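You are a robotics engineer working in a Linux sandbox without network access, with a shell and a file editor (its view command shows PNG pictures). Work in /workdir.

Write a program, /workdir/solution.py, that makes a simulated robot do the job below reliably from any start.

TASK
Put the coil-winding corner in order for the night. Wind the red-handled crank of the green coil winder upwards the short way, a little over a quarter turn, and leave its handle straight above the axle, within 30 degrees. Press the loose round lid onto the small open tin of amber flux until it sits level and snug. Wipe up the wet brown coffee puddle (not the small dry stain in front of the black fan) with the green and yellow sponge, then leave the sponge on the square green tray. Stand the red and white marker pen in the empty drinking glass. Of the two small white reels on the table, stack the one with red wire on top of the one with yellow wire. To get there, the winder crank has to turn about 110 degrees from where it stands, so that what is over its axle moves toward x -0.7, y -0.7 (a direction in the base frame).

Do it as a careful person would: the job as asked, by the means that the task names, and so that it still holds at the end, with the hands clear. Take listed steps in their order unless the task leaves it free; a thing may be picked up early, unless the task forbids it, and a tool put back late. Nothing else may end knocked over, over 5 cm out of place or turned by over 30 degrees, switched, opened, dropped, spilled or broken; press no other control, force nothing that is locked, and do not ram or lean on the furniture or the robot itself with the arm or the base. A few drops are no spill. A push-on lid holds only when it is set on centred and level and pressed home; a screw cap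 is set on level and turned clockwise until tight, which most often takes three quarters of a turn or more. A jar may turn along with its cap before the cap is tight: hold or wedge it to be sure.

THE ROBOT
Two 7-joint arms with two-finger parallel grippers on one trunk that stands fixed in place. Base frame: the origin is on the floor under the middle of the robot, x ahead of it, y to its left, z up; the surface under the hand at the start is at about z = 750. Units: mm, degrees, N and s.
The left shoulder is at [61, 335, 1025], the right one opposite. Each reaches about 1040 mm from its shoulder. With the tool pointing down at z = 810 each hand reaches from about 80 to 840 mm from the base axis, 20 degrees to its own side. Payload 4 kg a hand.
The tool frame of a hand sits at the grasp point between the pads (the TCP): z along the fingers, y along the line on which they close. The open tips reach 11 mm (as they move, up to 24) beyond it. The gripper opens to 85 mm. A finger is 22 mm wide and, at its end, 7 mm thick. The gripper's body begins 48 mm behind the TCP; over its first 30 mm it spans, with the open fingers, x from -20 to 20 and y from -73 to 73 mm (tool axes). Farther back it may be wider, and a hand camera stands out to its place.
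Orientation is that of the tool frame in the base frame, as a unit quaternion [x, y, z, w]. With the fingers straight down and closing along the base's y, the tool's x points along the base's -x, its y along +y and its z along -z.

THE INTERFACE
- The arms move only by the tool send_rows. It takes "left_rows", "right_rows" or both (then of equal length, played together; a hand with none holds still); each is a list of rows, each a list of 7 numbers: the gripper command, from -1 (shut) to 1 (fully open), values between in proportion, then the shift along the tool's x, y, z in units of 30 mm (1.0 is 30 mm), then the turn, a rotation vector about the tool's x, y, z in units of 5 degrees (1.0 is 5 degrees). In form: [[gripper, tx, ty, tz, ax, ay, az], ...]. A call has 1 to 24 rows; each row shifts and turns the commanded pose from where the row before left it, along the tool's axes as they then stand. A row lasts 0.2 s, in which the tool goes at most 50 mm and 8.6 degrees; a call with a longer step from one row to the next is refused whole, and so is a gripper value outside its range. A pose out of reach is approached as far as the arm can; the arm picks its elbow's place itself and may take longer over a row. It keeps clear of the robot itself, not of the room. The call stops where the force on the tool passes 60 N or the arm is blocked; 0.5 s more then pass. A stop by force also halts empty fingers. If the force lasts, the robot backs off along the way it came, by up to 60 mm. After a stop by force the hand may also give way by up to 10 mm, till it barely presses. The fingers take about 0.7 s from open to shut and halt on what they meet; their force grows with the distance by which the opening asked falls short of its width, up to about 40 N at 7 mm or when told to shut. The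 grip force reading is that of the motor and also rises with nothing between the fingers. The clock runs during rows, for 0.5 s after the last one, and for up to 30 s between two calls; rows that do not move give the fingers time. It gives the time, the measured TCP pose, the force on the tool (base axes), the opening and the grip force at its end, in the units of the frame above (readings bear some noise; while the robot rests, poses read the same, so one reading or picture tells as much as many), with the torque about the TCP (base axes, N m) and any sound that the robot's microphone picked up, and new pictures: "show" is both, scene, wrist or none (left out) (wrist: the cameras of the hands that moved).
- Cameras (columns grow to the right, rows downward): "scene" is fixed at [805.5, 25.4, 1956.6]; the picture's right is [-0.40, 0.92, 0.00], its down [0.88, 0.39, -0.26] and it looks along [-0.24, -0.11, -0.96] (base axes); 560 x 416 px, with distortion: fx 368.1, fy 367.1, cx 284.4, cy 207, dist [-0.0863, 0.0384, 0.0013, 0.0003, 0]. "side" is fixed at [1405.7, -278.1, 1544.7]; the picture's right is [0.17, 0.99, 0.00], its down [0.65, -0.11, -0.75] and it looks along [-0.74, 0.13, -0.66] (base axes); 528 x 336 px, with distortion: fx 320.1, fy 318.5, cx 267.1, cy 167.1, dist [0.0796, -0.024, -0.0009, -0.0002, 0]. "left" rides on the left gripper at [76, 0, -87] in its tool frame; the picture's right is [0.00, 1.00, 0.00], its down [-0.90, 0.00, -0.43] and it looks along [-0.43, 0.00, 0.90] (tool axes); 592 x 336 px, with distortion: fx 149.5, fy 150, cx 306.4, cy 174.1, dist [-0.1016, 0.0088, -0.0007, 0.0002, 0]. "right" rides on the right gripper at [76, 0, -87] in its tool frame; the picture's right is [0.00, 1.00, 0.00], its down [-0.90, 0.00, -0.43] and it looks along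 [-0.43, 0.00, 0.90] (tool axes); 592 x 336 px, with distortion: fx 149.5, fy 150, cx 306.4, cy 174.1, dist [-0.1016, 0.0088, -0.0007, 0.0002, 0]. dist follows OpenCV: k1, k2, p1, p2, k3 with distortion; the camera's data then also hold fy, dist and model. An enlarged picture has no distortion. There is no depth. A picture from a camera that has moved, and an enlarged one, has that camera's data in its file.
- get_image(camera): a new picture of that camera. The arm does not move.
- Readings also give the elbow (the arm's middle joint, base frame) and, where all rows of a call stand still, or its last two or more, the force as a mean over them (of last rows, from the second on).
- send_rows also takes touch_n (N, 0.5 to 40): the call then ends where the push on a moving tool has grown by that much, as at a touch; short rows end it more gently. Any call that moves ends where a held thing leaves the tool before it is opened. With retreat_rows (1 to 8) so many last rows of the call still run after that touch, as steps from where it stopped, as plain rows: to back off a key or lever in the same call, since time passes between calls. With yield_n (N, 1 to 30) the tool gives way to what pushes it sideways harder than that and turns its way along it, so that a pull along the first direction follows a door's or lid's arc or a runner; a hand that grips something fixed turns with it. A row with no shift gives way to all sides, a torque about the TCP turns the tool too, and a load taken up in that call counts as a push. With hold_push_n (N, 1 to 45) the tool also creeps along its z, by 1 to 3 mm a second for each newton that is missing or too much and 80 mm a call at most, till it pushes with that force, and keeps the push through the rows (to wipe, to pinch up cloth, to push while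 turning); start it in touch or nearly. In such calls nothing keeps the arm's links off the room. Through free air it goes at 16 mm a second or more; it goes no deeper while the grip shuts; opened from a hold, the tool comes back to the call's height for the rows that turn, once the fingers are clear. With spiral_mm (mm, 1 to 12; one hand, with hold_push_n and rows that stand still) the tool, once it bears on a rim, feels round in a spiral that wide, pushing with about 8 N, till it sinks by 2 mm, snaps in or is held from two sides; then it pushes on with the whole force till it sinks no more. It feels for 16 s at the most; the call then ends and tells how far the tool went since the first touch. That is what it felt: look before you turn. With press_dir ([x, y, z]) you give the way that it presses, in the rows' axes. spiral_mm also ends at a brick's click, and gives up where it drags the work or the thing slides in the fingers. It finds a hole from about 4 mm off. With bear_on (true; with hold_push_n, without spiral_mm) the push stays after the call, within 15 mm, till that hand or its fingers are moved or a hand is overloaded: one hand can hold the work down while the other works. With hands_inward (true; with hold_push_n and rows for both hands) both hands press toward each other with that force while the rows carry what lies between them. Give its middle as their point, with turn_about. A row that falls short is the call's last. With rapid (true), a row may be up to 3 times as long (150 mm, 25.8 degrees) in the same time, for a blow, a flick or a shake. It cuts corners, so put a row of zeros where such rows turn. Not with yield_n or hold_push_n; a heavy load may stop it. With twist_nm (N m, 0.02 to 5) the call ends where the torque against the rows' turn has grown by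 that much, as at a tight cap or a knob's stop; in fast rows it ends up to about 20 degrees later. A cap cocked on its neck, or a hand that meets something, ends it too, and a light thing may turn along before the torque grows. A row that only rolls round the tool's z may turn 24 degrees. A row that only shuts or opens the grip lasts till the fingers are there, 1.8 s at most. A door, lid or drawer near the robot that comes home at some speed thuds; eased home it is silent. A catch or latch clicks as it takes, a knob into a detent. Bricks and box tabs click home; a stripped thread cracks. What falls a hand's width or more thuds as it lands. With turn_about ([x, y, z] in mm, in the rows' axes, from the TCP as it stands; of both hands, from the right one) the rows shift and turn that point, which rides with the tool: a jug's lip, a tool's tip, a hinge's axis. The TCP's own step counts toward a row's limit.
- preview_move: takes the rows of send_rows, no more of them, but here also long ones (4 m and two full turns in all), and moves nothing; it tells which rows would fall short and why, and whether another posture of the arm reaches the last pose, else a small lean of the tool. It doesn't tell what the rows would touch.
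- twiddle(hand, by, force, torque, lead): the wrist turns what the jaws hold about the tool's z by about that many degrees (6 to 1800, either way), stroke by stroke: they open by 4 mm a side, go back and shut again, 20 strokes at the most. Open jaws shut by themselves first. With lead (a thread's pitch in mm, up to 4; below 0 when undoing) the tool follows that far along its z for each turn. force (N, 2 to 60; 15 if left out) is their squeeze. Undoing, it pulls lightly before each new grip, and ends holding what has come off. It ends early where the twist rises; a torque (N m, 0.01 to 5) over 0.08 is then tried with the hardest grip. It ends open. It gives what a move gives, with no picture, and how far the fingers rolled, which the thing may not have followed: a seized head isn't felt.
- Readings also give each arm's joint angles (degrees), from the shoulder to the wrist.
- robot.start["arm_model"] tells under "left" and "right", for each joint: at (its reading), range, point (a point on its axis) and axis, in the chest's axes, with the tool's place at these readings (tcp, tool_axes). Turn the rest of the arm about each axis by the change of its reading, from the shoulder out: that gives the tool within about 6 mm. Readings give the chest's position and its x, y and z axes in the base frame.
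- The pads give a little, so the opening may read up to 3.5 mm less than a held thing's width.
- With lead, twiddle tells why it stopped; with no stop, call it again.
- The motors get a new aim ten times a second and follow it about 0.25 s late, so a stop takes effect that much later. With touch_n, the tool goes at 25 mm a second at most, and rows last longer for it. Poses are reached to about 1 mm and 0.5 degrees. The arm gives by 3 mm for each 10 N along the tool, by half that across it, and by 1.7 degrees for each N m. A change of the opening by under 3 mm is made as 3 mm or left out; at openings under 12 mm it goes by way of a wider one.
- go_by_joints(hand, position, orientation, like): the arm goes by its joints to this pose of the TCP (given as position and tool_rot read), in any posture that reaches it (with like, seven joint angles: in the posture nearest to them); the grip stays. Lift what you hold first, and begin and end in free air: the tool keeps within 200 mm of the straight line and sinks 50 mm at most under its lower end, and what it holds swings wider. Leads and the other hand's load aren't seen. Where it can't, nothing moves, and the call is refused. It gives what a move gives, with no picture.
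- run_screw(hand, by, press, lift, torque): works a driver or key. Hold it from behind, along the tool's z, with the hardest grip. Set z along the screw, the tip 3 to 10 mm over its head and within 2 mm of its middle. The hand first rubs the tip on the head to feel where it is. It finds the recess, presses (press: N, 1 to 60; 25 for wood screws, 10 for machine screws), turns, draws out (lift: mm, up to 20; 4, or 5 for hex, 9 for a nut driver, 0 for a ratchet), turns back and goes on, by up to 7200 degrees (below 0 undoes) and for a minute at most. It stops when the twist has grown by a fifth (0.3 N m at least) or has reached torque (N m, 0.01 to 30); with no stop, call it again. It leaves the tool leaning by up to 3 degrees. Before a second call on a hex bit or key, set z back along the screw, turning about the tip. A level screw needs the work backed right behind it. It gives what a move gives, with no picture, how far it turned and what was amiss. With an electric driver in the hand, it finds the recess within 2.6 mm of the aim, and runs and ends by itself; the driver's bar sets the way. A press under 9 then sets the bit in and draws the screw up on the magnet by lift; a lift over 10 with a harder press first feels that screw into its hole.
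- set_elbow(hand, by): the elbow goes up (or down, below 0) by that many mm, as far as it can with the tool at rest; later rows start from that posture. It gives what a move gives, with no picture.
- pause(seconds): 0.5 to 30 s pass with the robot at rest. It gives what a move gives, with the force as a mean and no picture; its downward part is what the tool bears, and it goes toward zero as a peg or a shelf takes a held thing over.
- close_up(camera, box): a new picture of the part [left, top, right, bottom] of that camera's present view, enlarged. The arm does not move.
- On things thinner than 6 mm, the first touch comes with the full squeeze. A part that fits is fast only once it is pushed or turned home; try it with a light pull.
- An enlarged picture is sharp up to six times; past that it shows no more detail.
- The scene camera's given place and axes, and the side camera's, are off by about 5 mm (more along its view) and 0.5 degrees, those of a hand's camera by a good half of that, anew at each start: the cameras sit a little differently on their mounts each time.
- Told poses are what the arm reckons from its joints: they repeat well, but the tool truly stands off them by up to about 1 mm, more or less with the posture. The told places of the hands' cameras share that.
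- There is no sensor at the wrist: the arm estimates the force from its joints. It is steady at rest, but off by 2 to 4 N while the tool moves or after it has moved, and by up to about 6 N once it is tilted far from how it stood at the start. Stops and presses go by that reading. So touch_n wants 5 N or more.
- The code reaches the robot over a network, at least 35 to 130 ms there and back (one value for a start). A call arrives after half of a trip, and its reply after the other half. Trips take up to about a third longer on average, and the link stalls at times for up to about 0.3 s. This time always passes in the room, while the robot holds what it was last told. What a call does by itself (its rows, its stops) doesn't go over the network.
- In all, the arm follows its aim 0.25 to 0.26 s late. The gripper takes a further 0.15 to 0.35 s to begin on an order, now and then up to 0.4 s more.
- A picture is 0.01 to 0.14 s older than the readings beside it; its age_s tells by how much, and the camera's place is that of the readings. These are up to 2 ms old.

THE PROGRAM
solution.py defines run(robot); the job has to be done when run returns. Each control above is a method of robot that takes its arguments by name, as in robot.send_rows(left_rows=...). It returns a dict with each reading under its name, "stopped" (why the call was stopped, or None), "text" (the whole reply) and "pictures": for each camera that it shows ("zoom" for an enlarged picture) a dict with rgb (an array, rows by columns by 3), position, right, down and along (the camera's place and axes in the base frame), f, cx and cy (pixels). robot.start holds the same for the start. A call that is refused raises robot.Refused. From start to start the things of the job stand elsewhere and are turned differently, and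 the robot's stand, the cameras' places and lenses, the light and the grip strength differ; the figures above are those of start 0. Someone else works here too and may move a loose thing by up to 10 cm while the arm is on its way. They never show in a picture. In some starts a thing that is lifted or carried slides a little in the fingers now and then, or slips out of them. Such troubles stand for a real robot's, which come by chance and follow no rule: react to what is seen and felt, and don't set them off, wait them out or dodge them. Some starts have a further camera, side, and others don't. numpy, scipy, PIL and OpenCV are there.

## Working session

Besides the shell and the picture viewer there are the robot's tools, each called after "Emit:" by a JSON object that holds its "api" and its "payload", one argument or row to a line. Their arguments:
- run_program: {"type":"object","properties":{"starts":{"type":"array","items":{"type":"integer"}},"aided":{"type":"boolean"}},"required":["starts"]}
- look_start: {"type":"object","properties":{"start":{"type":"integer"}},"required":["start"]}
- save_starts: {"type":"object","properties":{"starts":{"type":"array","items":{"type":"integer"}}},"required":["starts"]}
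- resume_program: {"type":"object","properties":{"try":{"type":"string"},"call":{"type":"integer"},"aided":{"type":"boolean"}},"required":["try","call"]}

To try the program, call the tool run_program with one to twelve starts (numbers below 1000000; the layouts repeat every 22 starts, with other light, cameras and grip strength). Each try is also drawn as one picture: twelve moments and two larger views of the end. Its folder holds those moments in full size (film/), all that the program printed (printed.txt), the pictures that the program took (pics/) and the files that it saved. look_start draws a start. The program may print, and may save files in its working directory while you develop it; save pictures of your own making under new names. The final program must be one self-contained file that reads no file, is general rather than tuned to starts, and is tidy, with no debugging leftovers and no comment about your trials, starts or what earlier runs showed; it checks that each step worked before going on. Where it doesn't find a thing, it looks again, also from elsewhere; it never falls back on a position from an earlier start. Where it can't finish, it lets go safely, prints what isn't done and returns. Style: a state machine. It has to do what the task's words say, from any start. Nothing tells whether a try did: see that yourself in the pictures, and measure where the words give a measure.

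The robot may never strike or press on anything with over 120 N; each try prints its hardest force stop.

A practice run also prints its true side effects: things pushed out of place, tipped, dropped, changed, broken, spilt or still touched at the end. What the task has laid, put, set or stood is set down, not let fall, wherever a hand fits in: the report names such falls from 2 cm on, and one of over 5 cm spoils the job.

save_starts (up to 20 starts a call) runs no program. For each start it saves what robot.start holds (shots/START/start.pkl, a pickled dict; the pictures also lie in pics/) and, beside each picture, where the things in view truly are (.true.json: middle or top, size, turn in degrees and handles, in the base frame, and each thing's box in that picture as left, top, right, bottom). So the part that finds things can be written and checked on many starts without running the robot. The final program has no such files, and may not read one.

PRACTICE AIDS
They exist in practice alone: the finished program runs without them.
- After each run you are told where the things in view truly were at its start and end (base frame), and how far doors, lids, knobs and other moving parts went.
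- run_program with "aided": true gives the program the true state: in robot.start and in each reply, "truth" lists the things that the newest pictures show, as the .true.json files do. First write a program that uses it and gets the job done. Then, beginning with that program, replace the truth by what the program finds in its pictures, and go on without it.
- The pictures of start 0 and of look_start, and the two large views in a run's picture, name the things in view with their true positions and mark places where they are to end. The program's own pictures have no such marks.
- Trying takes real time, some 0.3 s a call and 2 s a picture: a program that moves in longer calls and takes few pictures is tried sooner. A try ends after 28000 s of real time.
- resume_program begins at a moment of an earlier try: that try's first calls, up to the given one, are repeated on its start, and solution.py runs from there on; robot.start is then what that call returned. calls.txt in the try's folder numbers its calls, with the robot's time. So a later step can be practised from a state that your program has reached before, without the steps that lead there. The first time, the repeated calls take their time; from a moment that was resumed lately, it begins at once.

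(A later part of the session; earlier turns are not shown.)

```bash
cd /workdir; cat src/45_pictures.py src/48_looks.py
```

```text
# ---------------------------------------------------------------- pictures

# A pixel's tones are the logarithms of red over green, of blue over green and of its brightness, less the table's.
# A colour is one or more boxes of tones.
COLOURS = {
    "wood": [((-0.06, 0.12), (-0.14, 0.05), (-0.7, 0.3))],
    "white": [((-0.3, -0.07), (0.0, 0.3), (-0.6, 1.0))],
    "red": [((0.25, 2.0), (-0.1, 0.35), (-2.0, 0.0))],
    "yellow": [((-0.25, 0.12), (-2.0, -0.3), (-1.6, 0.2))],
    "amber": [((0.08, 0.45), (-1.4, -0.28), (-1.0, 0.0))],
    "coffee": [((0.2, 0.55), (-0.75, -0.22), (-1.4, -0.45))],
    "green": [((-1.2, -0.42), (-0.4, 0.15), (-1.7, -0.1))],
    "olive": [((-0.42, -0.17), (-0.25, 0.08), (-1.5, -0.1))],
    "black": [((-0.35, 0.1), (-0.1, 0.35), (-4.0, -1.0))],
}
COLOURS["green or yellow"] = COLOURS["green"] + COLOURS["yellow"]
COLOURS["red or white"] = COLOURS["red"] + COLOURS["white"]


def tones_of(rgb):
    red, green, blue = np.log(rgb.astype(np.float32) + 8).transpose(2, 0, 1)
    return np.dstack([red - green, blue - green, (red + green + blue) / 3])


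def table_tones(rgb):
    """The tones of the light wood in a picture."""
    tones = tones_of(rgb).reshape(-1, 3)
    wood = tones[((tones > [0.04, -0.35, 4.4]) & (tones < [0.32, -0.07, 9.0])).all(1)]
    if not len(wood):
        raise Setback("the table is not in view")
    return np.median(wood[wood[:, 2] >= np.median(wood[:, 2]) - 0.1], 0)


def stitched(views):
    """One view out of several parts of the same picture."""
    focal = views[0].focal
    corners = np.array([(corner - view.centre) * focal / view.focal for view in views for corner in (0, view.size)])
    centre, size = -corners.min(0), np.ptp(corners, axis=0).astype(int)
    tones = np.zeros((size[1], size[0], 3), np.float32)
    for view in views:
        scale = focal / view.focal
        warp = np.column_stack([scale * np.eye(2), centre - scale * view.centre])
        cv2.warpAffine(view.tones, warp, size, tones, cv2.INTER_LINEAR, cv2.BORDER_TRANSPARENT)
    return View(tones, views[0].camera, focal, centre)


def blurred(image, sigma):
    return cv2.GaussianBlur(image, (0, 0), sigma)


class View:
    """A picture without distortion, as tones, and the pose of the camera that took it."""

    def __init__(self, tones, camera, focal, centre):
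        self.tones, self.camera, self.focal, self.centre = tones, camera, focal, np.array(centre)
        self.size = np.array(tones.shape[1::-1])
        self.maps = {}

    def pixels(self, points):
        local = (points - self.camera.p) @ self.camera.R
        return self.centre + self.focal * local[..., :2] / np.maximum(local[..., 2:], 1.0)

    def shows(self, points):
        pixels = self.pixels(points)
        return ((pixels > 1) & (pixels < self.size - 2)).all(-1)

    def pixel_size(self, place):
        return max((place - self.camera.p) @ self.camera.R[:, 2], 20.0) / self.focal

    def around(self, points):
        """The part of the view that holds these points."""
        pixels = self.pixels(points).reshape(-1, 2)
        low = np.clip(pixels.min(0), 0, self.size - 8).astype(int)
        high = np.clip(pixels.max(0), low + 8, self.size).astype(int)
        return View(self.tones[low[1]:high[1], low[0]:high[0]], self.camera, self.focal, self.centre - low)

    def read(self, image, points):
        """What an image of this view holds at a table of points; zero outside it."""
        return cv2.remap(image, self.pixels(points).astype(np.float32), None, cv2.INTER_LINEAR)

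    @cached_property
    def edges(self):
        """Thin lines along all edges, as complex numbers of a size up to one, at twice the angle of their normals."""
        smooth = blurred(self.tones * np.float32([2.0, 2.0, 1.0]), 0.9)
        slope = (cv2.Sobel(smooth, -1, 1, 0) + 1j * cv2.Sobel(smooth, -1, 0, 1)) / 8
        doubled = (slope ** 2).sum(-1)
        root = 2000 * np.sqrt(doubled)
        thin = cv2.Canny(root.real.astype(np.int16), root.imag.astype(np.int16), 16, 16, L2gradient=True) > 0
        return (thin * doubled / (np.abs(doubled) + 0.028 ** 2)).astype(np.complex64)

    def edges_within(self, sigma):
        """The edges widened to this many pixels, as an image of two channels."""
        if sigma not in self.maps:
            wide = 2.8 * sigma * blurred(np.dstack([self.edges.real, self.edges.imag]), sigma)
            self.maps[sigma] = wide / np.maximum(np.linalg.norm(wide, axis=-1, keepdims=True), 1)
        return self.maps[sigma]

    def colour(self, name, pixel_size=1.0):
        """How well each pixel matches a colour, from 0 to 1. White may also be told apart as printed or blank."""
        if name not in self.maps:
            if name in ("printed", "blank"):
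                printed = np.clip(blurred(np.abs(self.edges), 3.0 / pixel_size) / pixel_size * 14 - 0.3, 0, 1)
                self.maps[name] = printed if name == "printed" else self.colour("white") * (1 - printed)
            else:
                smooth, soft = blurred(self.tones, 0.8), np.float32([0.05, 0.05, 0.2])
                inside = [np.minimum(smooth - low, high - smooth) / soft for low, high in np.float32(COLOURS[name]).swapaxes(1, 2)]
                self.maps[name] = np.clip(np.max(np.min(inside, -1), 0) + 0.5, 0, 1)
        return self.maps[name]


# ---------------------------------------------------------------- matching shapes to pictures

Part = namedtuple("Part", "solid colour outlined", defaults=(None, True))
AXES = np.vstack([np.eye(3), -np.eye(3)])


@dataclass
class Match:
    """A pose, the shares of the edges and faces that a view bears out there, and the share that was in sight."""
    pose: Pose
    outline: float = 0.0
    colour: float = 0.0
    share: float = 0.0

    @property
    def worth(self):
        return (2 * self.outline + self.colour) / 3


NO_MATCH = Match(None)


def spread(half, step):
    """Evenly spread places along a length, clear of its ends."""
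    count = max(int(2 * half / step), 1)
    return (np.arange(count) + 0.5) * 2 * half / count - half


def edge_points(solid, eye):
    """Points on the edges of a solid and on its outline as an eye sees it, and the directions of these lines."""
    lines = []
    if solid.round:
        radius, _, half = solid.half
        out = level(spread(180, 230 / radius))
        lines += [(radius * out + z * UP, np.cross(UP, out)) for z in {-half, half}]
        eye = (eye - solid.centre) @ solid.R
        if half > 3 and np.hypot(*eye[:2]) > radius:
            for side in level(heading(eye) + np.degrees(np.arccos(radius / np.hypot(*eye[:2]))) * np.array([-1, 1])):
                lines.append((radius * side + spread(half, 4.0)[:, None] * UP, UP))
    else:
        for along, signs in product(np.eye(3), product((-1, 1), repeat=3)):
            if along @ signs > 0:
                lines.append((solid.half * signs * (1 - along) + spread(along @ solid.half, 4.0)[:, None] * along, along))
    points, directions = (np.vstack(column) for column in zip(*(np.broadcast_arrays(*line) for line in lines)))
    return solid.centre + points @ solid.R.T, directions @ solid.R.T


def face_points(solid, eye):
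    """Points on those faces of a solid that are well turned toward an eye."""
    faces = []
    for axis, sign in product([2] if solid.round else range(3), (-1, 1)):
        grid = [[sign * half] if k == axis else spread(half, 7.0) for k, half in enumerate(solid.half)]
        points = np.array(list(product(*grid)))
        inside = np.hypot(*points[:, :2].T) < (solid.half[0] - 1.5 if solid.round else np.inf)
        faces.append((points[inside], sign * np.eye(3)[axis]))
    if solid.round and solid.half[2] > 2:
        out = level(spread(180, min(400 / solid.half[0], 24)))
        faces += [(solid.half[0] * out + z * UP, out) for z in spread(solid.half[2], 7.0)]
    points, normals = (np.vstack(column) for column in zip(*(np.broadcast_arrays(*face) for face in faces)))
    rays = (eye - solid.centre) @ solid.R - points
    return solid.centre + points[(rays * normals).sum(1) > 0.4 * np.linalg.norm(rays, axis=1)] @ solid.R.T


class Sketch:
    """What an eye sees of a shape in about this pose: points on its edges and on its faces, in the shape's frame.

    `in_sight` tells which points of the room nothing else hides.
    """

    def __init__(self, parts, pose, eye, in_sight=None):
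        eye = (eye - pose.p) @ pose.R
        bodies = [part.solid for part in parts if part.solid.half.min() > 0.4]
        counts = []

        def seen(points):
            facing = ~hidden_by(bodies, eye, points, -0.3)
            free = facing & in_sight(placed(pose, points)) if in_sight else facing
            counts.append((free.sum(), facing.sum()))
            return free

        points, directions = (np.vstack(column) for column in zip(*(edge_points(part.solid, eye) for part in parts if part.outlined)))
        keep = seen(points)
        self.edges, self.directions = points[keep], directions[keep]
        self.share = counts[0][0] / max(counts[0][1], 1)
        self.faces = []
        for solid, colour, _ in parts:
            points = face_points(solid, eye) if colour else []
            if len(points) and (keep := seen(points)).any():
                self.faces.append((colour, points[keep]))

    def thinned(self, count):
        """Keeps about so many of the points on the edges, and as many of those on the faces."""
        step = len(self.edges) // count + 1
        self.edges, self.directions = self.edges[::step], self.directions[::step]
        step = sum(len(points) for _, points in self.faces) // count + 1
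        self.faces = [(colour, points[::step]) for colour, points in self.faces]
        return self

    def scores(self, view, poses, blur):
        """For each of n poses, the share of the edges that the view shows, and that of the faces in their colours."""
        pixel_size = view.pixel_size(poses.p.mean(0))
        points = placed(poses, self.edges)
        way = view.pixels(placed(poses, self.edges + self.directions)) - view.pixels(points)
        x, y = way[..., 0], way[..., 1]
        found = view.read(view.edges_within(max(round(float(blur / pixel_size), 1), 0.9)), points)
        outline = (found[..., 0] * (y * y - x * x) - found[..., 1] * 2 * x * y) / (x * x + y * y + 1e-6)
        colours = [view.read(view.colour(name, pixel_size), placed(poses, spots)) for name, spots in self.faces]
        return outline.mean(1), np.hstack(colours).mean(1) if colours else outline.mean(1)


def fit(view, parts, start, spans, in_sight=None, pivot=None):
    """Moves a shape from a start to where it best matches the view.

    `spans` tell how far it may be off along and about the axes of `pivot`, by default those of the room.
    """
    pivot = pivot or Pose(start.p, np.eye(3))
    spans, carried = np.array(spans, float), chained(inverted(pivot), start)
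    corners = np.vstack([solid_points(part.solid) for part in parts])
    play = max(spans[:3].max(), np.radians(spans[3:].max()) * np.linalg.norm(corners, axis=1).max())
    view = view.around((placed(start, corners)[:, None] + (1.5 * play + 8) * AXES))

    def poses(moves):
        return chained(pivot, chained(Pose(moves[..., :3], Rotation.from_rotvec(moves[..., 3:], degrees=True).as_matrix()), carried))

    random, count = np.random.default_rng(0), 70 * np.count_nonzero(spans)
    move, scatter = np.zeros(6), np.diag((0.6 * spans) ** 2)
    for stage, blur in enumerate(np.geomspace(max(0.25 * play, 0.5), 0.45, 9)):
        if stage % 4 == 0:
            sketch = Sketch(parts, poses(move), view.camera.p, lambda points: view.shows(points) & (in_sight(points) if in_sight else True))
            if len(sketch.edges) < 8:
                return NO_MATCH
        moves = random.multivariate_normal(move, scatter, count, method="eigh")
        outline, colour = sketch.scores(view, poses(moves), blur)
        worth = outline + 0.5 * colour - 0.02 * ((moves / (spans + 1e-6)) ** 2).sum(1)
        best = moves[worth.argsort()[-count // 10:]]
        move, scatter = best.mean(0), 1.7 * np.cov(best.T) + 0.05 * scatter
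    (outline,), (colour,) = sketch.scores(view, poses(move[None]), 0.7)
    return Match(poses(move), outline, colour, sketch.share)


def disc(radius, z):
    return drum((0, 0, z), radius, 0)


def reel_look(wire):
    return [Part(drum((0, 0, 1.2), 29, 2.4)), Part(drum((0, 0, 34.8), 29, 2.4)), Part(disc(29, 36.05), "blank", False),
            Part(drum((0, 0, 18), 22.5, 31), wire)]


def pad_look(opening):
    """The two finger pads, in the tool frame."""
    tip = fingertip(opening)
    return [Part(block((-10, y, tip - 37), (11.4, y + 6.5, tip))) for y in (-opening / 2 - 6.5, opening / 2)]


# How the things look, in the frames of KINDS.
LOOKS = {
    "winder": [Part(block((-45, -40, 0), (150, 40, 10)), "olive"), Part(block((-26, -23, 10), (36, 23, 122)), "olive"),
               Part(drum((0, -49, AXLE_HEIGHT), 27.5, 3, 1), "black"), Part(drum((0, -93, AXLE_HEIGHT), 27.5, 3, 1), "black"),
               Part(drum((120, -75, 62), 30, 56, 1), None, False)],
    "tray": [Part(block((-50, -50, 0), (50, 50, 2)), "green", False)] + [
        Part(solid_at(Pose(np.zeros(3), turn(2, yaw)), block((48, -50, 0), (50, 50, 20))), "green") for yaw in (0, 90, 180, 270)],
    "sponge": [Part(block((-46.5, -31.5, 0), (46.5, 31.5, 32)), "green or yellow")],
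    "tin": [Part(drum((0, 0, 11), 27, 22)), Part(disc(25.2, 22.05)), Part(disc(18, 22.05), "amber", False)],
    "lid": [Part(drum((0, 0, 4.3), 28.6, 8.6)), Part(disc(24.1, 9)), Part(disc(16, 9), "printed", False)],
    "pen": [Part(drum((0, 0, PEN_RADIUS), PEN_RADIUS, PEN_LENGTH, 0))] + [
        Part(drum((x, 0, PEN_RADIUS), PEN_RADIUS, length, 0), colour, False)
        for x, length, colour in ((-64, 7, "red"), (-38, 42, "red or white"), (0, 30, "white"), (38, 42, "red or white"), (64, 7, "red"))],
    "glass": [Part(disc(39.6, 92)), Part(disc(37.8, 92))],
    "red reel": reel_look("red"),
    "yellow reel": reel_look("yellow"),
}
HANDLE_LOOK = [Part(drum((0, 0, 0), 8.8, 57, 1), "red")]


def resting_poses(name):
    """The ways in which a thing may rest on the table, with its middle over the origin."""
    poses = [Pose(np.zeros(3), turn(2, yaw)) for yaw in range(0, 360 // len(KINDS[name].alike), 15)]
    if KINDS[name] is REEL:
        on_its_side = Pose(np.array([0.0, 18.0, 29.0]), turn(0, 90.0))
        poses += [chained(Pose(np.zeros(3), turn(2, yaw)), on_its_side) for yaw in range(0, 180, 15)]
    return poses


def search(view, name, spots, allowed, in_sight):
    """The best match for a thing on the table, at the allowed spots of a grid."""
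    parts, candidates = LOOKS[name], []
    allowed = allowed & view.shows(spots)
    if not allowed.any():
        return NO_MATCH
    view = view.around(spots[allowed][:, None] + 110 * AXES)
    pixel_size = view.pixel_size(spots[allowed].mean(0))
    for rest in resting_poses(name):
        sketch = Sketch(parts, rest, 3000 * UP).thinned(50)
        likely = allowed.copy()
        if sketch.faces:
            colours = [view.read(view.colour(colour, pixel_size), spots + placed(rest, face)[0, 2] * UP) for colour, face in sketch.faces]
            likely &= ndimage.maximum_filter(np.max(colours, 0), 3) > 0.5
        places = spots[likely]
        if len(places):
            outline, colour = sketch.scores(view, shifted(rest, places), 4.5)
            worth = outline + colour
            for _ in range(4):
                best = worth.argmax()
                candidates.append((worth[best], places[best], rest))
                worth[np.linalg.norm(places - places[best], axis=1) < 35] = -1.0
    matches, tried = [NO_MATCH], []
    for _, place, rest in sorted(candidates, key=lambda candidate: -candidate[0]):
        if len(tried) < 5 and not any(apart(place, other) < 30 and rest.p[2] == height for other, height in tried):
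            tried.append((place, rest.p[2]))
            matches.append(fit(view, parts, shifted(rest, place), (10, 10, 0, 0, 0, 12), in_sight))
    return max(matches, key=lambda match: match.worth * (match.share > 0.4))
```

```bash
cd /workdir; cat src/60_job.py; cat dev/stub.py
```

```text
# ---------------------------------------------------------------- the job

class State(Enum):
    SURVEY = auto()
    CHOOSE = auto()
    TURN_CRANK = auto()
    TAKE_LID = auto()
    SET_LID = auto()
    PRESS_LID = auto()
    TAKE_SPONGE = auto()
    WIPE = auto()
    LEAVE_SPONGE = auto()
    TAKE_PEN = auto()
    STAND_PEN = auto()
    TAKE_REEL = auto()
    STACK_REEL = auto()
    RECOVER = auto()
    REVIEW = auto()
    END = auto()


# The chores in their order, each with the state that begins it.
CHORES = {"wind the crank up": State.TURN_CRANK, "press the lid onto the tin": State.TAKE_LID,
          "wipe up the coffee": State.TAKE_SPONGE, "leave the sponge on the tray": State.TAKE_SPONGE,
          "stand the pen in the glass": State.TAKE_PEN, "stack the reels": State.TAKE_REEL}
CRANK, LID, COFFEE, SPONGE, PEN, REELS = CHORES
TRIES = 6
SMALL_SHIFT = 8.0
SEATED_LID_TOP = TABLE + 25.0


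class Job:
    """The state machine. Each state is a method that returns the next state or raises a Setback."""

    def __init__(self, robot):
        self.link = Link(robot)
        self.hands = [Hand(self.link, side) for side in ("left", "right")]
        self.bench = Bench([hand.linkage.shoulder for hand in self.hands])
        self.eyes = Eyes(self.link, self.hands, self.bench)
        self.hand = self.hands[0]
        self.way_back = []
        self.tries = dict.fromkeys(CHORES, 0)
        self.done = set()

    def run(self):
        state = State.SURVEY
        while state is not State.END:
            try:
                state = getattr(self, state.name.lower())()
            except Setback as setback:
                print(f"{state.name}: {setback}")
                state = {State.RECOVER: State.SURVEY, State.SURVEY: State.CHOOSE, State.REVIEW: State.END}.get(state, State.RECOVER)
        for chore in CHORES:
            if chore not in self.done:
                print(f"Not done: {chore}")

    # -- states

    def survey(self):
        for hand in self.hands:
            self.park(hand)
        self.eyes.survey()
        return State.CHOOSE

    def choose(self):
        for chore, state in CHORES.items():
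            if chore not in self.done and self.tries[chore] < TRIES:
                self.tries[chore] += 1
                return state
        return State.REVIEW

    def turn_crank(self):
        bench = self.bench
        self.inspect("winder")
        for _ in range(3):
            if abs(bench.crank) < 12:
                self.done.add(CRANK)
                return State.CHOOSE
            plan = plan_crank(self.hands, bench)
            if plan is None:
                raise Setback("no hand can get at the crank")
            hand, grip, posture = plan
            self.use(hand).set_opening(CRANK_OPENING)
            arc = crank_arc(bench, grip, 6.0)
            hand.travel([drawn_back(arc[0], 90)] + arc, posture, bench.room())
            if self.eyes.relocate("winder", hand) > SMALL_SHIFT:
                continue
            arc = crank_arc(bench, grip, 6.0)
            self.way_back = [drawn_back(arc[0], 90)]
            hand.move(drawn_back(arc[0], 32))
            if hand.feel(arc[0]):
                raise Setback("the fingers met something beside the crank's handle")
            hand.set_opening(12.0)
            if not 13 < hand.width < 23:
                raise Setback("the crank's handle is not between the fingers")
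            hand.play(arc[1:], touch_n=25.0)
            hand.set_opening(CRANK_OPENING)
            bench.crank = crank_angle(bench.poses["winder"], chained(hand.pose, inverted(grip)).p)
            self.way_back = [drawn_back(hand.pose, 70)]
            self.back_out()
            self.inspect("winder")
        raise Setback("the crank's handle is not above the axle")

    def take_lid(self):
        self.take("lid")
        return State.SET_LID

    def set_lid(self):
        hand, visit = self.hand, self.bring_home()
        hand.feel(shifted(visit.goal, 4 * UP))
        hand.feel(shifted(visit.goal, -12 * UP), force=21.0, step=0.8)
        log("lid", round(hand.pose.p[2] - visit.goal.p[2], 1), "snap" in self.link.readings["text"], hand.reading("contact_force"))
        self.let_go(visit)
        return State.PRESS_LID

    def press_lid(self):
        self.inspect("lid")
        self.done.add(LID)
        return State.CHOOSE

    def take_sponge(self):
        if not self.hand.load:
            self.take("sponge", wiping_stops(self.bench))
        return State.LEAVE_SPONGE if COFFEE in self.done or self.tries[SPONGE] else State.WIPE

    def wipe(self):
        hand, bench = self.hand, self.bench
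        for _ in range(3):
            self.go_and_see("puddle", bench.wet, [hand])
            wet = self.eyes.wet_places(hand)
            if not len(wet):
                self.done.add(COFFEE)
                return State.CHOOSE
            for _ in range(3):
                stroke = plan_stroke(hand, bench, wet)
                if stroke is None:
                    break
                self.rub(stroke)
                wet = stroke.missed
                if not len(wet):
                    break
        raise Setback("there is still coffee on the table")

    def leave_sponge(self):
        self.set_down(self.bring_home())
        self.inspect("sponge")
        self.done.add(SPONGE)
        return State.CHOOSE

    def take_pen(self):
        self.take("pen")
        return State.STAND_PEN

    def stand_pen(self):
        self.set_down(self.bring_home(), feel_from=14.0, feel_past=10.0)
        self.inspect("glass")
        self.done.add(PEN)
        return State.CHOOSE

    def take_reel(self):
        self.inspect("yellow reel")
        self.inspect("red reel")
        self.take("red reel")
        return State.STACK_REEL

    def stack_reel(self):
        self.set_down(self.bring_home())
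        self.inspect("red reel")
        self.done.add(REELS)
        return State.CHOOSE

    def recover(self):
        hand = self.hand
        if not hand.load:
            hand.set_opening(min(hand.width + 14, 85.0) if hand.reading("finger_force") > 2 else hand.opening)
        self.back_out()
        if hand.load:
            self.put_back()
        return State.SURVEY

    def review(self):
        for hand in self.hands:
            self.park(hand)
        self.eyes.survey()
        return State.END

    # -- what the states are made of

    def use(self, hand):
        """Makes this the working hand, with the other one out of its way."""
        if hand is not self.hand:
            self.park(self.hand)
            self.hand = hand
        return hand

    def park(self, hand):
        place = hand.linkage.shoulder + [360.0, 170.0 * np.sign(hand.linkage.shoulder[1]), 75.0]
        if np.linalg.norm(hand.pose.p - place) > 10:
            poses = Pose(np.tile(place, (24, 1)), attitude(np.arange(0.0, 360.0, 15.0)))
            postures, costs = hand.easiest(poses)
            hand.travel([among(poses, costs.argmin())], postures[costs.argmin()], self.bench.room())

    def back_out(self):
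        way, self.way_back = self.way_back, []
        if way:
            self.hand.move(*way, step=12.0, within=6.0)

    def go_and_see(self, name, points, hands, attitudes=None):
        vantage = plan_view(hands, self.bench, name, points, attitudes)
        self.use(vantage.hand).travel([vantage.pose], vantage.posture, self.bench.room())
        return vantage.hand

    def inspect(self, name, hands=None, attitudes=None):
        """Takes a close look at a thing."""
        for _ in range(3):
            hand = self.go_and_see(name, self.bench.landmarks(name), hands or self.hands, attitudes)
            if self.eyes.relocate(name, hand) < 30:
                return

    def take(self, name, on_the_way=()):
        """Picks a thing up, with the hand and the grip that also suit the place where it belongs."""
        bench, kind = self.bench, KINDS[name]
        for _ in range(5):
            visit = plan_transfer(self.hands, source_stop(bench, name), home_stop(bench, name), on_the_way)
            if visit is None:
                raise Setback(f"no hand can get at the {name}")
            hand = self.use(visit.hand)
            hand.set_opening(kind.opening)
            hand.travel(visit.way_in(False), visit.posture, bench.room())
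            if self.eyes.relocate(name, hand) > SMALL_SHIFT:
                continue
            visit = source_stop(bench, name).corrected(visit, visit.load)
            self.way_back = visit.way_out(False)
            hand.move(*visit.short_of_goal(False, 38.0), step=15.0)
            if self.eyes.relocate(name, hand) <= SMALL_SHIFT:
                break
            self.back_out()
        else:
            raise Setback(f"the {name} does not stay put")
        visit = source_stop(bench, name).corrected(visit, visit.load)
        hand.move(visit.short_of_goal(False, 34.0)[-1], within=1.0)
        if hand.feel(visit.goal) and not hand.is_at(visit.goal, 4.0):
            raise Setback(f"the fingers met something beside the {name}")
        hand.set_opening(kind.squeeze)
        if not kind.held_at(hand.width, hand.reading("finger_force")):
            raise Setback(f"the {name} is not between the fingers")
        bench.last_seen[name] = bench.poses.pop(name)
        hand.load = visit.load
        if name == "sponge":
            hand.load = Load(name, shifted(visit.load.pose, 6 * UP))
        self.way_back = visit.way_out(True)
        self.back_out()
        self.eyes.look_in_hand(hand)

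    def bring_home(self):
        """Carries the load to the start of its way into its place, which it looks at first."""
        hand, bench, name = self.hand, self.bench, self.hand.load.name
        for _ in range(5):
            visit = home_stop(bench, name).best_visit(hand, inverted(hand.load.pose))
            if visit is None:
                raise Setback(f"the {hand.side} hand cannot get at the {HOMES[name]}")
            self.go_and_see(HOMES[name], bench.landmarks(HOMES[name]), [hand], visit.goal.R[None])
            if self.eyes.relocate(HOMES[name], hand) > SMALL_SHIFT:
                continue
            visit = home_stop(bench, name).corrected(visit, hand.load)
            hand.travel(visit.way_in(True), visit.posture, bench.room())
            self.eyes.look_in_hand(hand)
            if self.eyes.relocate(HOMES[name], hand) <= SMALL_SHIFT:
                visit = home_stop(bench, name).corrected(visit, hand.load)
                self.way_back = visit.way_out(True)
                hand.move(*visit.short_of_goal(True, 14.0), step=12.0, within=1.0)
                return visit
        raise Setback(f"the {HOMES[name]} does not stay put")

    def set_down(self, visit, feel_from=4.0, feel_past=4.0):
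        hand = self.hand
        if not hand.feel(shifted(visit.goal, feel_from * UP)):
            hand.feel(shifted(visit.goal, -feel_past * UP), force=5.0, step=1.0)
        log("set", visit.load.name, round(hand.pose.p[2] - visit.goal.p[2], 1), hand.reading("contact_force"))
        self.let_go(visit)

    def let_go(self, visit):
        hand = self.hand
        load, hand.load = hand.load, None
        self.bench.poses[load.name] = chained(hand.pose, load.pose)
        hand.set_opening(KINDS[load.name].release)
        if load.name == "sponge":
            # The tray's wall leaves the fingers little room; above it they can let the sponge spring back fully.
            hand.move(shifted(hand.pose, 8 * UP))
            hand.set_opening(85.0)
        self.way_back = [shifted(hand.pose, offset) for offset in visit.empty_way]
        self.back_out()

    def put_back(self):
        """Sets the load down on a free part of the table."""
        hand = self.hand
        visit = free_stop(self.bench, hand.load.name, hand.pose.p).best_visit(hand, inverted(hand.load.pose))
        if visit is None:
            raise Setback(f"there is no place for the {hand.load.name}")
        hand.travel(visit.way_in(True), visit.posture, self.bench.room())
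        hand.move(*visit.short_of_goal(True, 14.0), step=12.0)
        self.set_down(visit)

    def rub(self, stroke):
        """Wipes there and back, with the sponge pressed lightly onto the table."""
        hand = self.hand
        hand.travel([shifted(stroke.start, 35 * UP), stroke.start, stroke.end], stroke.posture, self.bench.room())
        self.way_back = [shifted(stroke.start, 45 * UP)]
        hand.move(shifted(stroke.start, 8 * UP), step=12.0)
        touched = hand.feel(shifted(stroke.start, -8 * UP), force=5.0, step=1.0)
        sink = (hand.pose.p[2] - stroke.start.p[2]) * UP
        log("rub", touched, sink[2].round(1), hand.reading("contact_force"), round(apart(stroke.start.p, stroke.end.p)), len(stroke.missed))
        hand.play(hand.path([shifted(stroke.end, sink)], 10.0))
        log("   ", hand.reading("contact_force"))
        hand.play(hand.path([shifted(stroke.start, sink)], 10.0))
        self.back_out()
        self.eyes.look_in_hand(hand)


def run(robot):
    Job(robot).run()


# ---- truth stub
import sys, pickle, time
sys.path.insert(0, '/workdir/dev')
import truth as _T, xp as _xp
_C = sys.modules.get(__name__) or __import__('types').SimpleNamespace(**globals())


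class Eyes:
    def __init__(s, link, hands, bench):
        global _C
        _C = __import__('types').SimpleNamespace(**globals())
        s.link, s.hands, s.bench, s.k = link, hands, bench, 0
        st = link.robot.start
        best = min(range(22), key=lambda n: s.diff(_T.layout(_C, n), st['truth']))
        s.true = _T.layout(_C, best); log('layout', best)
        bench.crank = s.true.pop('crank'); bench.poses = dict(s.true); w = s.true['winder']
        bench.clutter = _T.BoxClutter(_C, w); s.wiped = 0
        c = w.p + w.R @ [-260, -156, 0]
        bench.wet = np.array([c + r * level(a) for r in (12, 25, 38) for a in range(0, 360, 30)])
        s.dump('start', 'all', None, dict(st))

    def diff(s, L, T):
        P, _ = _T.poses_from(_C, T)
        return sum(apart(P[k].p, L[k].p) for k in P if k != 'crank')

    def dump(s, tag, cam, pic, reply):
        s.k += 1
        state = {k: v for k, v in s.link.readings.items() if k not in ('pictures', 'truth', 'text', 'arm_model')}
        loads = {h.side: h.load and (h.load.name, h.load.pose.p, h.load.pose.R) for h in s.hands}
        pickle.dump(dict(pic=pic or reply['pictures'], truth=reply.get('truth'), cam=cam, state=state, loads=loads, crank=s.bench.crank,
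                         poses={k: tuple(v) for k, v in s.true.items()}), open(f'z{s.k:03d}_{tag}.pkl', 'wb'))

    def note(s, reply):
        T = reply.get('truth') or []
        P, reels = _T.poses_from(_C, T)
        s.raw = T
        if 'crank' in P: s.crank = P.pop('crank')
        held = [h.load.name for h in s.hands if h.load]
        for r in reels:
            y = s.true['yellow reel']
            if r.p[2] > 753: k = 'red reel'
            elif 'red reel' in held: k = 'yellow reel' if len(reels) > 1 or apart(r.p, y.p) < 110 else 'red reel'
            else: k = min(('red reel', 'yellow reel'), key=lambda k: np.linalg.norm(s.true[k].p - r.p))
            P[k] = r
        for k, v in P.items():
            if k not in held and k in s.bench.poses and apart(v.p, s.true[k].p) > 4 and apart(v.p, s.bench.poses[k].p) > 4:
                log(f"  MOVED {k} by {np.round(v.p - s.bench.poses[k].p)} t={s.link.readings['t']} hands", [round(np.linalg.norm(h.pose.p - s.bench.poses[k].p)) for h in s.hands])
            s.true[k] = v
        return P

    def zoom(s, cam, P, half, tag):
        if cam in ('left', 'right'):
            h = s.hands[cam == 'right'].pose
            p = dict(position=h.p + h.R @ [76, 0, -87], right=h.R @ [0, 1, 0], down=h.R @ [-.9026, 0, -.4305], along=h.R @ [-.4305, 0, .9026])
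            p.update({k: s.link.robot.start['pictures'][cam][k] for k in ('f', 'fy', 'cx', 'cy', 'dist')})
        else: p = s.link.robot.start['pictures'][cam]
        hh, w = s.link.robot.start['pictures'][cam]['rgb'].shape[:2]
        u, v = _xp.proj(p, P); b = min(hh / 2, half * p['f'] / ((P - p['position']) @ p['along'])); a = b * w / hh
        u, v = np.clip(u, a, w - a), np.clip(v, b, hh - b)
        r = s.link.call('close_up', camera=cam, box=[int(max(0, u - a)), int(max(0, v - b)), int(u + a), int(v + b)])
        seen = s.note(r); s.dump(tag, cam, r['pictures']['zoom'], r)
        return seen

    def survey(s):
        for cam in ('left', 'right'):
            r = s.link.call('get_image', camera=cam); s.note(r); s.dump('survey', cam, r['pictures'][cam], r)
        p = s.link.robot.start['pictures']['scene']; hh, w = p['rgb'].shape[:2]
        G = np.array([(x, y, 750) for x in range(200, 1000, 40) for y in range(-1100, 1100, 40) if min(np.hypot(x - 60, y - 335), np.hypot(x - 60, y + 335)) < 900])
        u, v = _xp.proj(p, G)
        for a in np.linspace(0, 0.64, 3):
            for b in np.linspace(0, 0.64, 3):
                if ((u > (a + .02) * w) & (u < (a + .34) * w) & (v > (b + .02) * hh) & (v < (b + .34) * hh)).sum() > 3:
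                    r = s.link.call('close_up', camera='scene', box=[int(a * w), int(b * hh), int((a + .36) * w), int((b + .36) * hh)])
                    s.note(r); s.dump('survey', 'scene', r['pictures']['zoom'], r)
        for k in s.true:
            if not any(h.load and h.load.name == k for h in s.hands): s.bench.poses[k] = s.true[k]

    def relocate(s, name, hand):
        c = s.bench.landmarks(name).mean(0); tag = name.replace(' ', '')
        if WIDE: s.zoom(hand.side, c, 150, tag + '_wide')
        seen = s.zoom(hand.side, c, 55 if name not in ('pen', 'tray', 'sponge', 'winder') else 85, tag)
        if name not in seen: seen = s.zoom(hand.side, c, 250, tag + '_wide')
        old, new = s.bench.poses[name], s.true[name]
        s.bench.poses[name] = new
        if name == 'winder': s.bench.crank = s.crank
        return apart(old.p, new.p)

    def look_in_hand(s, hand):
        name = hand.load.name; pose = chained(hand.pose, hand.load.pose); c = pose.p + pose.R @ KINDS[name].solids[0].centre
        s.zoom(hand.side, c, 50 if name in ('lid', 'red reel') else 80, name.replace(' ', '') + '_held')
        n = {'lid': 'flux tin lid', 'pen': 'marker pen', 'red reel': 'wire reel', 'sponge': 'sponge'}[name]
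        ts = [t for t in s.raw if t['name'] == n]
        if not ts: log('  held thing not in truth'); return
        t = min(ts, key=lambda t: np.linalg.norm(t['centre'] - c)); d = (t['centre'] - c) @ hand.pose.R
        if np.linalg.norm(d) > 1.8 or t.get('tilt', 0): log(f'  held {name} off {np.round(d, 1)} tilt {t.get("tilt")} w={hand.width} t={s.link.readings["t"]}')
        if np.linalg.norm(d) > 1.5: hand.load = Load(name, shifted(hand.load.pose, d))

    def wet_places(s, hand):
        s.zoom(hand.side, s.bench.wet.mean(0), 100, 'puddle'); s.wiped += 1
        return s.bench.wet if s.wiped == 1 else s.bench.wet[:0]


WIDE = True
_swing = Hand.change_posture
def _cp(self, *a):
    t = self.link.readings['t']; _swing(self, *a); log(f'  swing {self.side} {self.link.readings["t"] - t:.0f}s')
Hand.change_posture = _cp
_choose = Job.choose
def _ch(self):
    r = _choose(self); log(f'[{self.link.readings["t"]:.0f}] {r.name}'); return r
Job.choose = _ch

def log(*a): print(*a, file=open('log.txt', 'a'))
_call = Link.call
def _c(self, control, **k):
    r = _call(self, control, **k)
    heard = [l for l in r['text'].split('\n') if 'heard' in l]
    if heard or (r.get('stopped') and 'as much as was asked' not in r['stopped']): log('   !', r.get('t'), heard, (r.get('stopped') or '')[:90])
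    return r
Link.call = _c
```

```bash
cd /workdir; cat dev/pv.py dev/data.py dev/build.py dev/common.py dev/t8.py dev/t9.py dev/truth.py; cat src/20_arm.py | head -30
```

```text
"""perception dev helpers"""
from data import *
import build, time
from scipy.spatial.transform import Rotation as Rot
C=build.core('50')
_tt={}
def tt(z):
    k=(z['run'],z['cam'])
    if k not in _tt:
        st=pickle.load(open(glob.glob(z['run']+'/z001_start.pkl')[0],'rb'))
        _tt[k]=C.table_tones(st['pic'][z['cam']]['rgb'])
    return _tt[k]
def tool(z):
    s=z['state']; return C.Pose(np.array(s[z['cam']+'_position']),Rot.from_quat(s[z['cam']+'_tool_rot']).as_matrix())
def view(z,delta=None):
    p=z['pic']; cam=C.Pose(np.array(p['position']),np.array([p['right'],p['down'],p['along']]).T)
    if delta is not None: cam=C.shifted(cam,tool(z).R@delta)
    return C.View(C.tones_of(p['rgb'])-tt(z),cam,p['f'],(p['cx']-.5,p['cy']-.5))
def draw(rgb,v,parts,pose,ins=None,col=(0,255,255),r=0):
    im=rgb.copy(); sk=C.Sketch(parts,pose,v.camera.p,ins)
    for u in v.pixels(C.placed(pose,sk.edges)):
        if np.abs(u).max()<5000: cv2.circle(im,(int(round(u[0]*16)),int(round(u[1]*16))),16,col,-1,cv2.LINE_AA,4)
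    return im
def pads(w,t=7.0,L=37.5,dz=0.0,hx=11):
    tip=C.fingertip(w)+dz
    return [C.Part(C.block((-hx,min(s*w/2,s*(w/2+t)),tip-L),(hx,max(s*w/2,s*(w/2+t)),tip)),None) for s in (-1,1)]
MR=np.array([[0,-.9028,-.4301],[1,0,0],[0,-.4301,.9028]]); MOUNT=C.Pose(np.array([76.4,0,-86.55]),MR)
def hview(z,delta=np.zeros(3),T=None):
    """wrist view with camera from the tool reading"""
    p=z['pic']; T=T or tool(z)
    return C.View(C.tones_of(p['rgb'])-tt(z),C.chained(T,C.shifted(MOUNT,delta)),p['f'],(p['cx']-.5,p['cy']-.5))
I=C.Pose(np.zeros(3),np.eye(3))
import truth as TR
_dl={}
def delta(z):
    k=(z['run'],z['cam'])
    try: D=pickle.load(open('/tmp/deltas.pkl','rb'))
    except Exception: D={}
    if k not in D:
        ds=[]
        for y in recs(z['run'].split('/')[-1]):
            if y['cam']!=z['cam'] or y['tag']=='survey': continue
            w=y['state'][y['cam']+'_grip_width']
            if w<70 or (y.get('loads') or {}).get(y['cam']): continue
            m=C.fit(hview(y,T=I),C.pad_look(w),I,(5,5,5,0,0,0))
            if m.share>.9 and m.outline>.45: ds.append(-m.pose.p)
        D[k]=np.median(ds,0) if ds else np.zeros(3); pickle.dump(D,open('/tmp/deltas.pkl','wb'))
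    return D[k]
NAMES={'redreel':'red reel','yellowreel':'yellow reel'}
def sight(z,name):
    """in_sight for a recorded wrist picture"""
    T=tool(z); L=z['loads'][z['cam']]; load=L and L[0]!=name and C.Load(L[0],C.Pose(L[1],L[2])); w=z['state'][z['cam']+'_grip_width']
    b=C.Bench([]); b.poses={k:C.Pose(*v) for k,v in z['poses'].items()}; b.crank=z['crank']
    solids=b.room(name,*([L[0]] if L else [])).solids; e=MOUNT.p+delta(z); eye=T.p+T.R@e
    return lambda P: ~C.hidden_by_hand(e,(P-T.p)@T.R,w,load or None)&~C.hidden_by(solids,eye,P)
def scene_sets():
    """(run, stitched view, true poses, crank) for first surveys with parked arms"""
    for d in sorted(glob.glob('/workdir/runs/0[01][0-9]_*')):
        run=os.path.basename(d); n=int(run.split('start')[1])
        R=list(recs(run,['tileB']))
        if not R:
            R=[z for z in recs(run,['survey']) if z['cam']=='scene']
            if not R: continue
            k=int(R[0]['id'][-3:]); R=[z for i,z in enumerate(R) if int(z['id'][-3:])==k+i]
        L=TR.layout(C,n); crank=L.pop('crank')
        yield run,C.stitched([view(z) for z in R]),L,crank
GRID=np.stack(np.meshgrid(np.arange(180,1080,8.),np.arange(-1250,1250,8.),[750.],indexing='ij'),-1)[:,:,0]
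REACH=np.hypot(GRID[...,0]-60,np.abs(GRID[...,1])-335)<960
from common import *
from xp import proj
def recs(pattern='*',tags=None):
    for d in sorted(glob.glob('/workdir/runs/'+pattern)):
        for f in sorted(glob.glob(d+'/z[0-9][0-9][0-9]_*.pkl')):
            tag=os.path.basename(f)[5:-4]
            if tag=='start' or (tags and tag not in tags): continue
            z=pickle.load(open(f,'rb')); z['tag']=tag; z['id']=os.path.basename(d).replace('_start','s')+'/'+os.path.basename(f)[1:4]; z['run']=d
            yield z
import glob,sys
def parts(upto='99'): return ''.join(open(f).read() for f in sorted(glob.glob('/workdir/src/*.py')) if f.split('/')[-1][:2]<=upto)
def core(upto='99'):
    import types; m=types.ModuleType('core'); sys.modules['core']=m; open('/tmp/core.py','w').write(parts(upto)); exec(compile(parts(upto),'/tmp/core.py','exec'),m.__dict__); return m
if __name__=='__main__':
    s=parts(sys.argv[2] if len(sys.argv)>2 else '99')
    if len(sys.argv)>1: s+='\n\n'+open(sys.argv[1]).read()
    open('/workdir/solution.py','w').write(s)
import pickle, json, numpy as np, cv2, glob, os
def load(n):
    s=pickle.load(open(f'/workdir/shots/{n}/start.pkl','rb'))
    things=[]
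    for f in sorted(glob.glob(f'/workdir/shots/{n}/pics/*.true.json')):
        for t in json.load(open(f))['things']:
            t=dict(t); t.pop('box',None)
            if t not in things: things.append(t)
    return s,things
def save(name,rgb):
    cv2.imwrite(f'/workdir/view/{name}.png',cv2.cvtColor(np.ascontiguousarray(rgb),cv2.COLOR_RGB2BGR))
def sheet(ims,cols,labels=None):
    h=max(i.shape[0] for i in ims); w=max(i.shape[1] for i in ims)
    rows=(len(ims)+cols-1)//cols
    out=np.zeros((rows*h,cols*w,3),np.uint8)
    for k,i in enumerate(ims):
        if i.ndim==2: i=np.dstack([i]*3)
        r,c=divmod(k,cols); out[r*h:r*h+i.shape[0],c*w:c*w+i.shape[1]]=i
        if labels is not None:
            cv2.putText(out,str(labels[k]),(c*w+4,r*h+16),cv2.FONT_HERSHEY_SIMPLEX,0.5,(0,0,0),3)
            cv2.putText(out,str(labels[k]),(c*w+4,r*h+16),cv2.FONT_HERSHEY_SIMPLEX,0.5,(255,255,0),1)
    return out
from pv import *
import sys
names=sys.argv[1].split(',') if len(sys.argv)>1 else list(C.LOOKS)[:-1]; res={k:[] for k in names}; t0=time.time()
for j,(run,v,L,crank) in enumerate(scene_sets()):
    if len(sys.argv)>2 and j%2!=int(sys.argv[2]): continue
    b=C.Bench([]); b.poses=L; b.crank=crank
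    for name in names:
        solids=b.room(name,'glass').solids; ins=lambda P:~C.hidden_by(solids,v.camera.p,P)
        d=np.linalg.norm(GRID-L[name].p,axis=-1); far=REACH&(d>(130 if name=='winder' else 60))
        if 'reel' in name: far&=np.linalg.norm(GRID-L['yellow reel'].p,axis=-1)>60
        t=C.search(v,name,GRID,REACH&(d<60),ins); f=C.search(v,name,GRID,far,lambda P:np.ones(len(P),bool))
        w=L['winder']; loc=lambda m:(((m.pose.p-w.p)@w.R)[:2].round().astype(int).tolist() if m.pose else None)
        what=min(L,key=lambda k:C.apart(L[k].p,f.pose.p)) if f.pose else None
        res[name].append((t.worth,f.worth,run[4:],C.apart(t.pose.p,L[name].p) if t.pose else 99,t.outline,t.colour,t.share,f.outline,f.colour,what if what and C.apart(L[what].p,f.pose.p)<50 else loc(f)))
for k,r in res.items():
    print(k,len(r),'max err %.0f'%max(x[3] for x in r),'median true %.2f'%np.median([x[0] for x in r]))
    print('   T',['%s %.2f(o%.2f c%.2f s%.2f)'%(x[2],x[0],*x[4:7]) for x in sorted(r)[:3]])
    print('   F',['%s %.2f(o%.2f c%.2f) %s'%(x[2],x[1],*x[7:]) for x in sorted(r,key=lambda x:-x[1])[:3]])
print(time.time()-t0)
from pv import *
from scipy import ndimage as ni
G=np.stack(np.meshgrid(np.arange(180,1080,3.),np.arange(-1250,1250,3.),[750.],indexing='ij'),-1)[:,:,0]
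rows={}
for run,v,L,crank in scene_sets():
    w=L['winder']; t=v.read(v.tones,G)
    m=(t[...,0]>.15)&(t[...,1]<-.15)&(t[...,2]<-.15)&(t[...,2]>-2)&v.shows(G); lab,n=ni.label(m)
    e=v.read(np.abs(v.edges),G)
    for i,sl in enumerate(ni.find_objects(lab)):
        k=lab==i+1 if (lab[sl]==i+1).sum()*9>700 else None
        if k is None: continue
        c=G[k].mean(0); loc=((c-w.p)@w.R)[:2]; core=ni.binary_erosion(ni.binary_fill_holes(k),iterations=2)
        what='tin' if C.apart(c,L['tin'].p)<45 else 'puddle' if np.hypot(*(loc-[-260,-156]))<50 else 'at %d,%d'%tuple((loc/100).round()*100)
        if core.sum()>3: rows.setdefault(what,[]).append([k.sum()*9,*np.median(t[k],0),e[core].mean(),t[core][:,2].std()])
for k,r in rows.items():
    r=np.array(r); print(k,len(r),'min',r.min(0).round(2).tolist(),'max',r.max(0).round(2).tolist())
R=[z for z in recs('*',['puddle'])]
def frac(z):
    v=view(z); return v.colour('coffee').mean()
f=np.array([frac(z) for z in R]); idx=[i for i in range(1,len(R)) if R[i]['run']==R[i-1]['run']]; idx=sorted(idx,key=lambda i:-f[i])[:4]
S=[z for z in recs('*',['sponge_held']) ]
S=sorted(S,key=lambda z:-view(z).colour('coffee').mean())[2:30:7]
ims=[z['pic']['rgb'] for z in [R[i] for i in idx]+S]
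save('z',sheet([cv2.resize(i,None,fx=.6,fy=.6,interpolation=cv2.INTER_AREA) for i in ims],4,[z['id'] for z in [R[i] for i in idx]+S]))
"""bench from the truth"""
from lay import *
import build
RED={0:0,1:1,2:0,3:1}
class BoxClutter:
    def __init__(s,C,w):
        B=C.block
        s.C=C; s.solids=[C.solid_at(w,b) for b in (B((-10,-335,0),(100,-205,34)),B((38,-335,0),(80,-205,158)),B((-22,-510,0),(110,-400,88)),B((-80,-600,0),(110,-550,52)),B((172,62,0),(228,118,85)),B((-90,-575,0),(-70,-340,8)))]
    def distance(s,P): return np.min([s.C.solid_distance(b,P) for b in s.solids],0)
def poses_from(C,T,old=None):
    P={}; reels=[]
    for t in T:
        n=t['name']; c=t['centre']
        if n=='winder crank':
            v=-np.array(t['axis']); P['winder']=C.standing(t['pivot'],C.heading(v)-90); P['crank']=180-t['now']
        elif n=='wire reel':
            if not any(np.linalg.norm(np.array(c)-r.p-[0,0,18])<3 for r in reels): reels.append(C.standing(c,0,c[2]-18))
        elif n=='sponge':
            k=np.array(t['corners'])[:,:2]; e=max((k[0]-k[1],k[1]-k[2]),key=np.linalg.norm); P['sponge']=C.standing(c,C.heading(e),c[2]-16)
        else:
            m={'flux tin':'tin','flux tin lid':'lid','pin tray':'tray','marker pen':'pen','rinsing glass':'glass'}.get(n)
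            if m: P[m]=C.standing(c,t['yaw'],t['foot_top_z'][0])
    return P,reels
def layout(C,n):
    T=load(n%22)[1]+(load(n%22+22)[1] if n%22<18 else [])
    P,reels=poses_from(C,T[::-1]); assert len(reels)==2,(n,reels)
    w=P['winder']; reels.sort(key=lambda r:(r.p-w.p)@w.R[:,1]); P['red reel'],P['yellow reel']=reels
    if 'lid' not in P: P['lid']=C.standing(w.p+w.R@[-280,-330,0])
    return P
def make_bench(C,n):
    P=layout(C,n); b=C.Bench([[60,335,0],[60,-335,0]]); b.crank=P.pop('crank'); b.poses=P; b.clutter=BoxClutter(C,P['winder']); return b
class FakeRobot:
    def __init__(s,st): s.start=st


# ---------------------------------------------------------------- the arms

class Linkage:
    """Closed-form kinematics of one arm, near enough to judge reach and to name a posture."""

    SWIVELS = np.arange(-75.0, 76.0, 15.0)

    def __init__(self, model, chest):
        axes = np.array(model["axis"], float)
        points = np.vstack([model["point"], model["tcp"]]).astype(float)
        tool = np.array(model["tool_axes"], float).T
        for j, angle in enumerate(model["at"]):
            back = Rotation.from_rotvec(-np.radians(angle) * axes[j] / np.linalg.norm(axes[j])).as_matrix()
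            axes[j + 1:] = axes[j + 1:] @ back.T
            points[j + 1:] = (points[j + 1:] - points[j]) @ back.T + points[j]
            tool = back @ tool
        self.signs = np.sign(axes.sum(1))
        self.tool = tool
        self.shoulder = np.array(chest) + points[1]
        self.upper, self.fore, self.hand = np.diff(points[[1, 3, 5, 7], 2])
        self.low, self.high = np.array(model["range"], float).T

    def postures(self, p, R):
        """For poses (n): joint angles (n, k, 7) of k ways to hold elbow and wrist, and their strain (n, k)."""
        reach = p - self.hand * R[:, :, 2] - self.shoulder
        span = np.linalg.norm(reach, axis=1)
        line = reach / span[:, None]
        cos_elbow = (span ** 2 - self.upper ** 2 - self.fore ** 2) / (2 * self.upper * self.fore)
```

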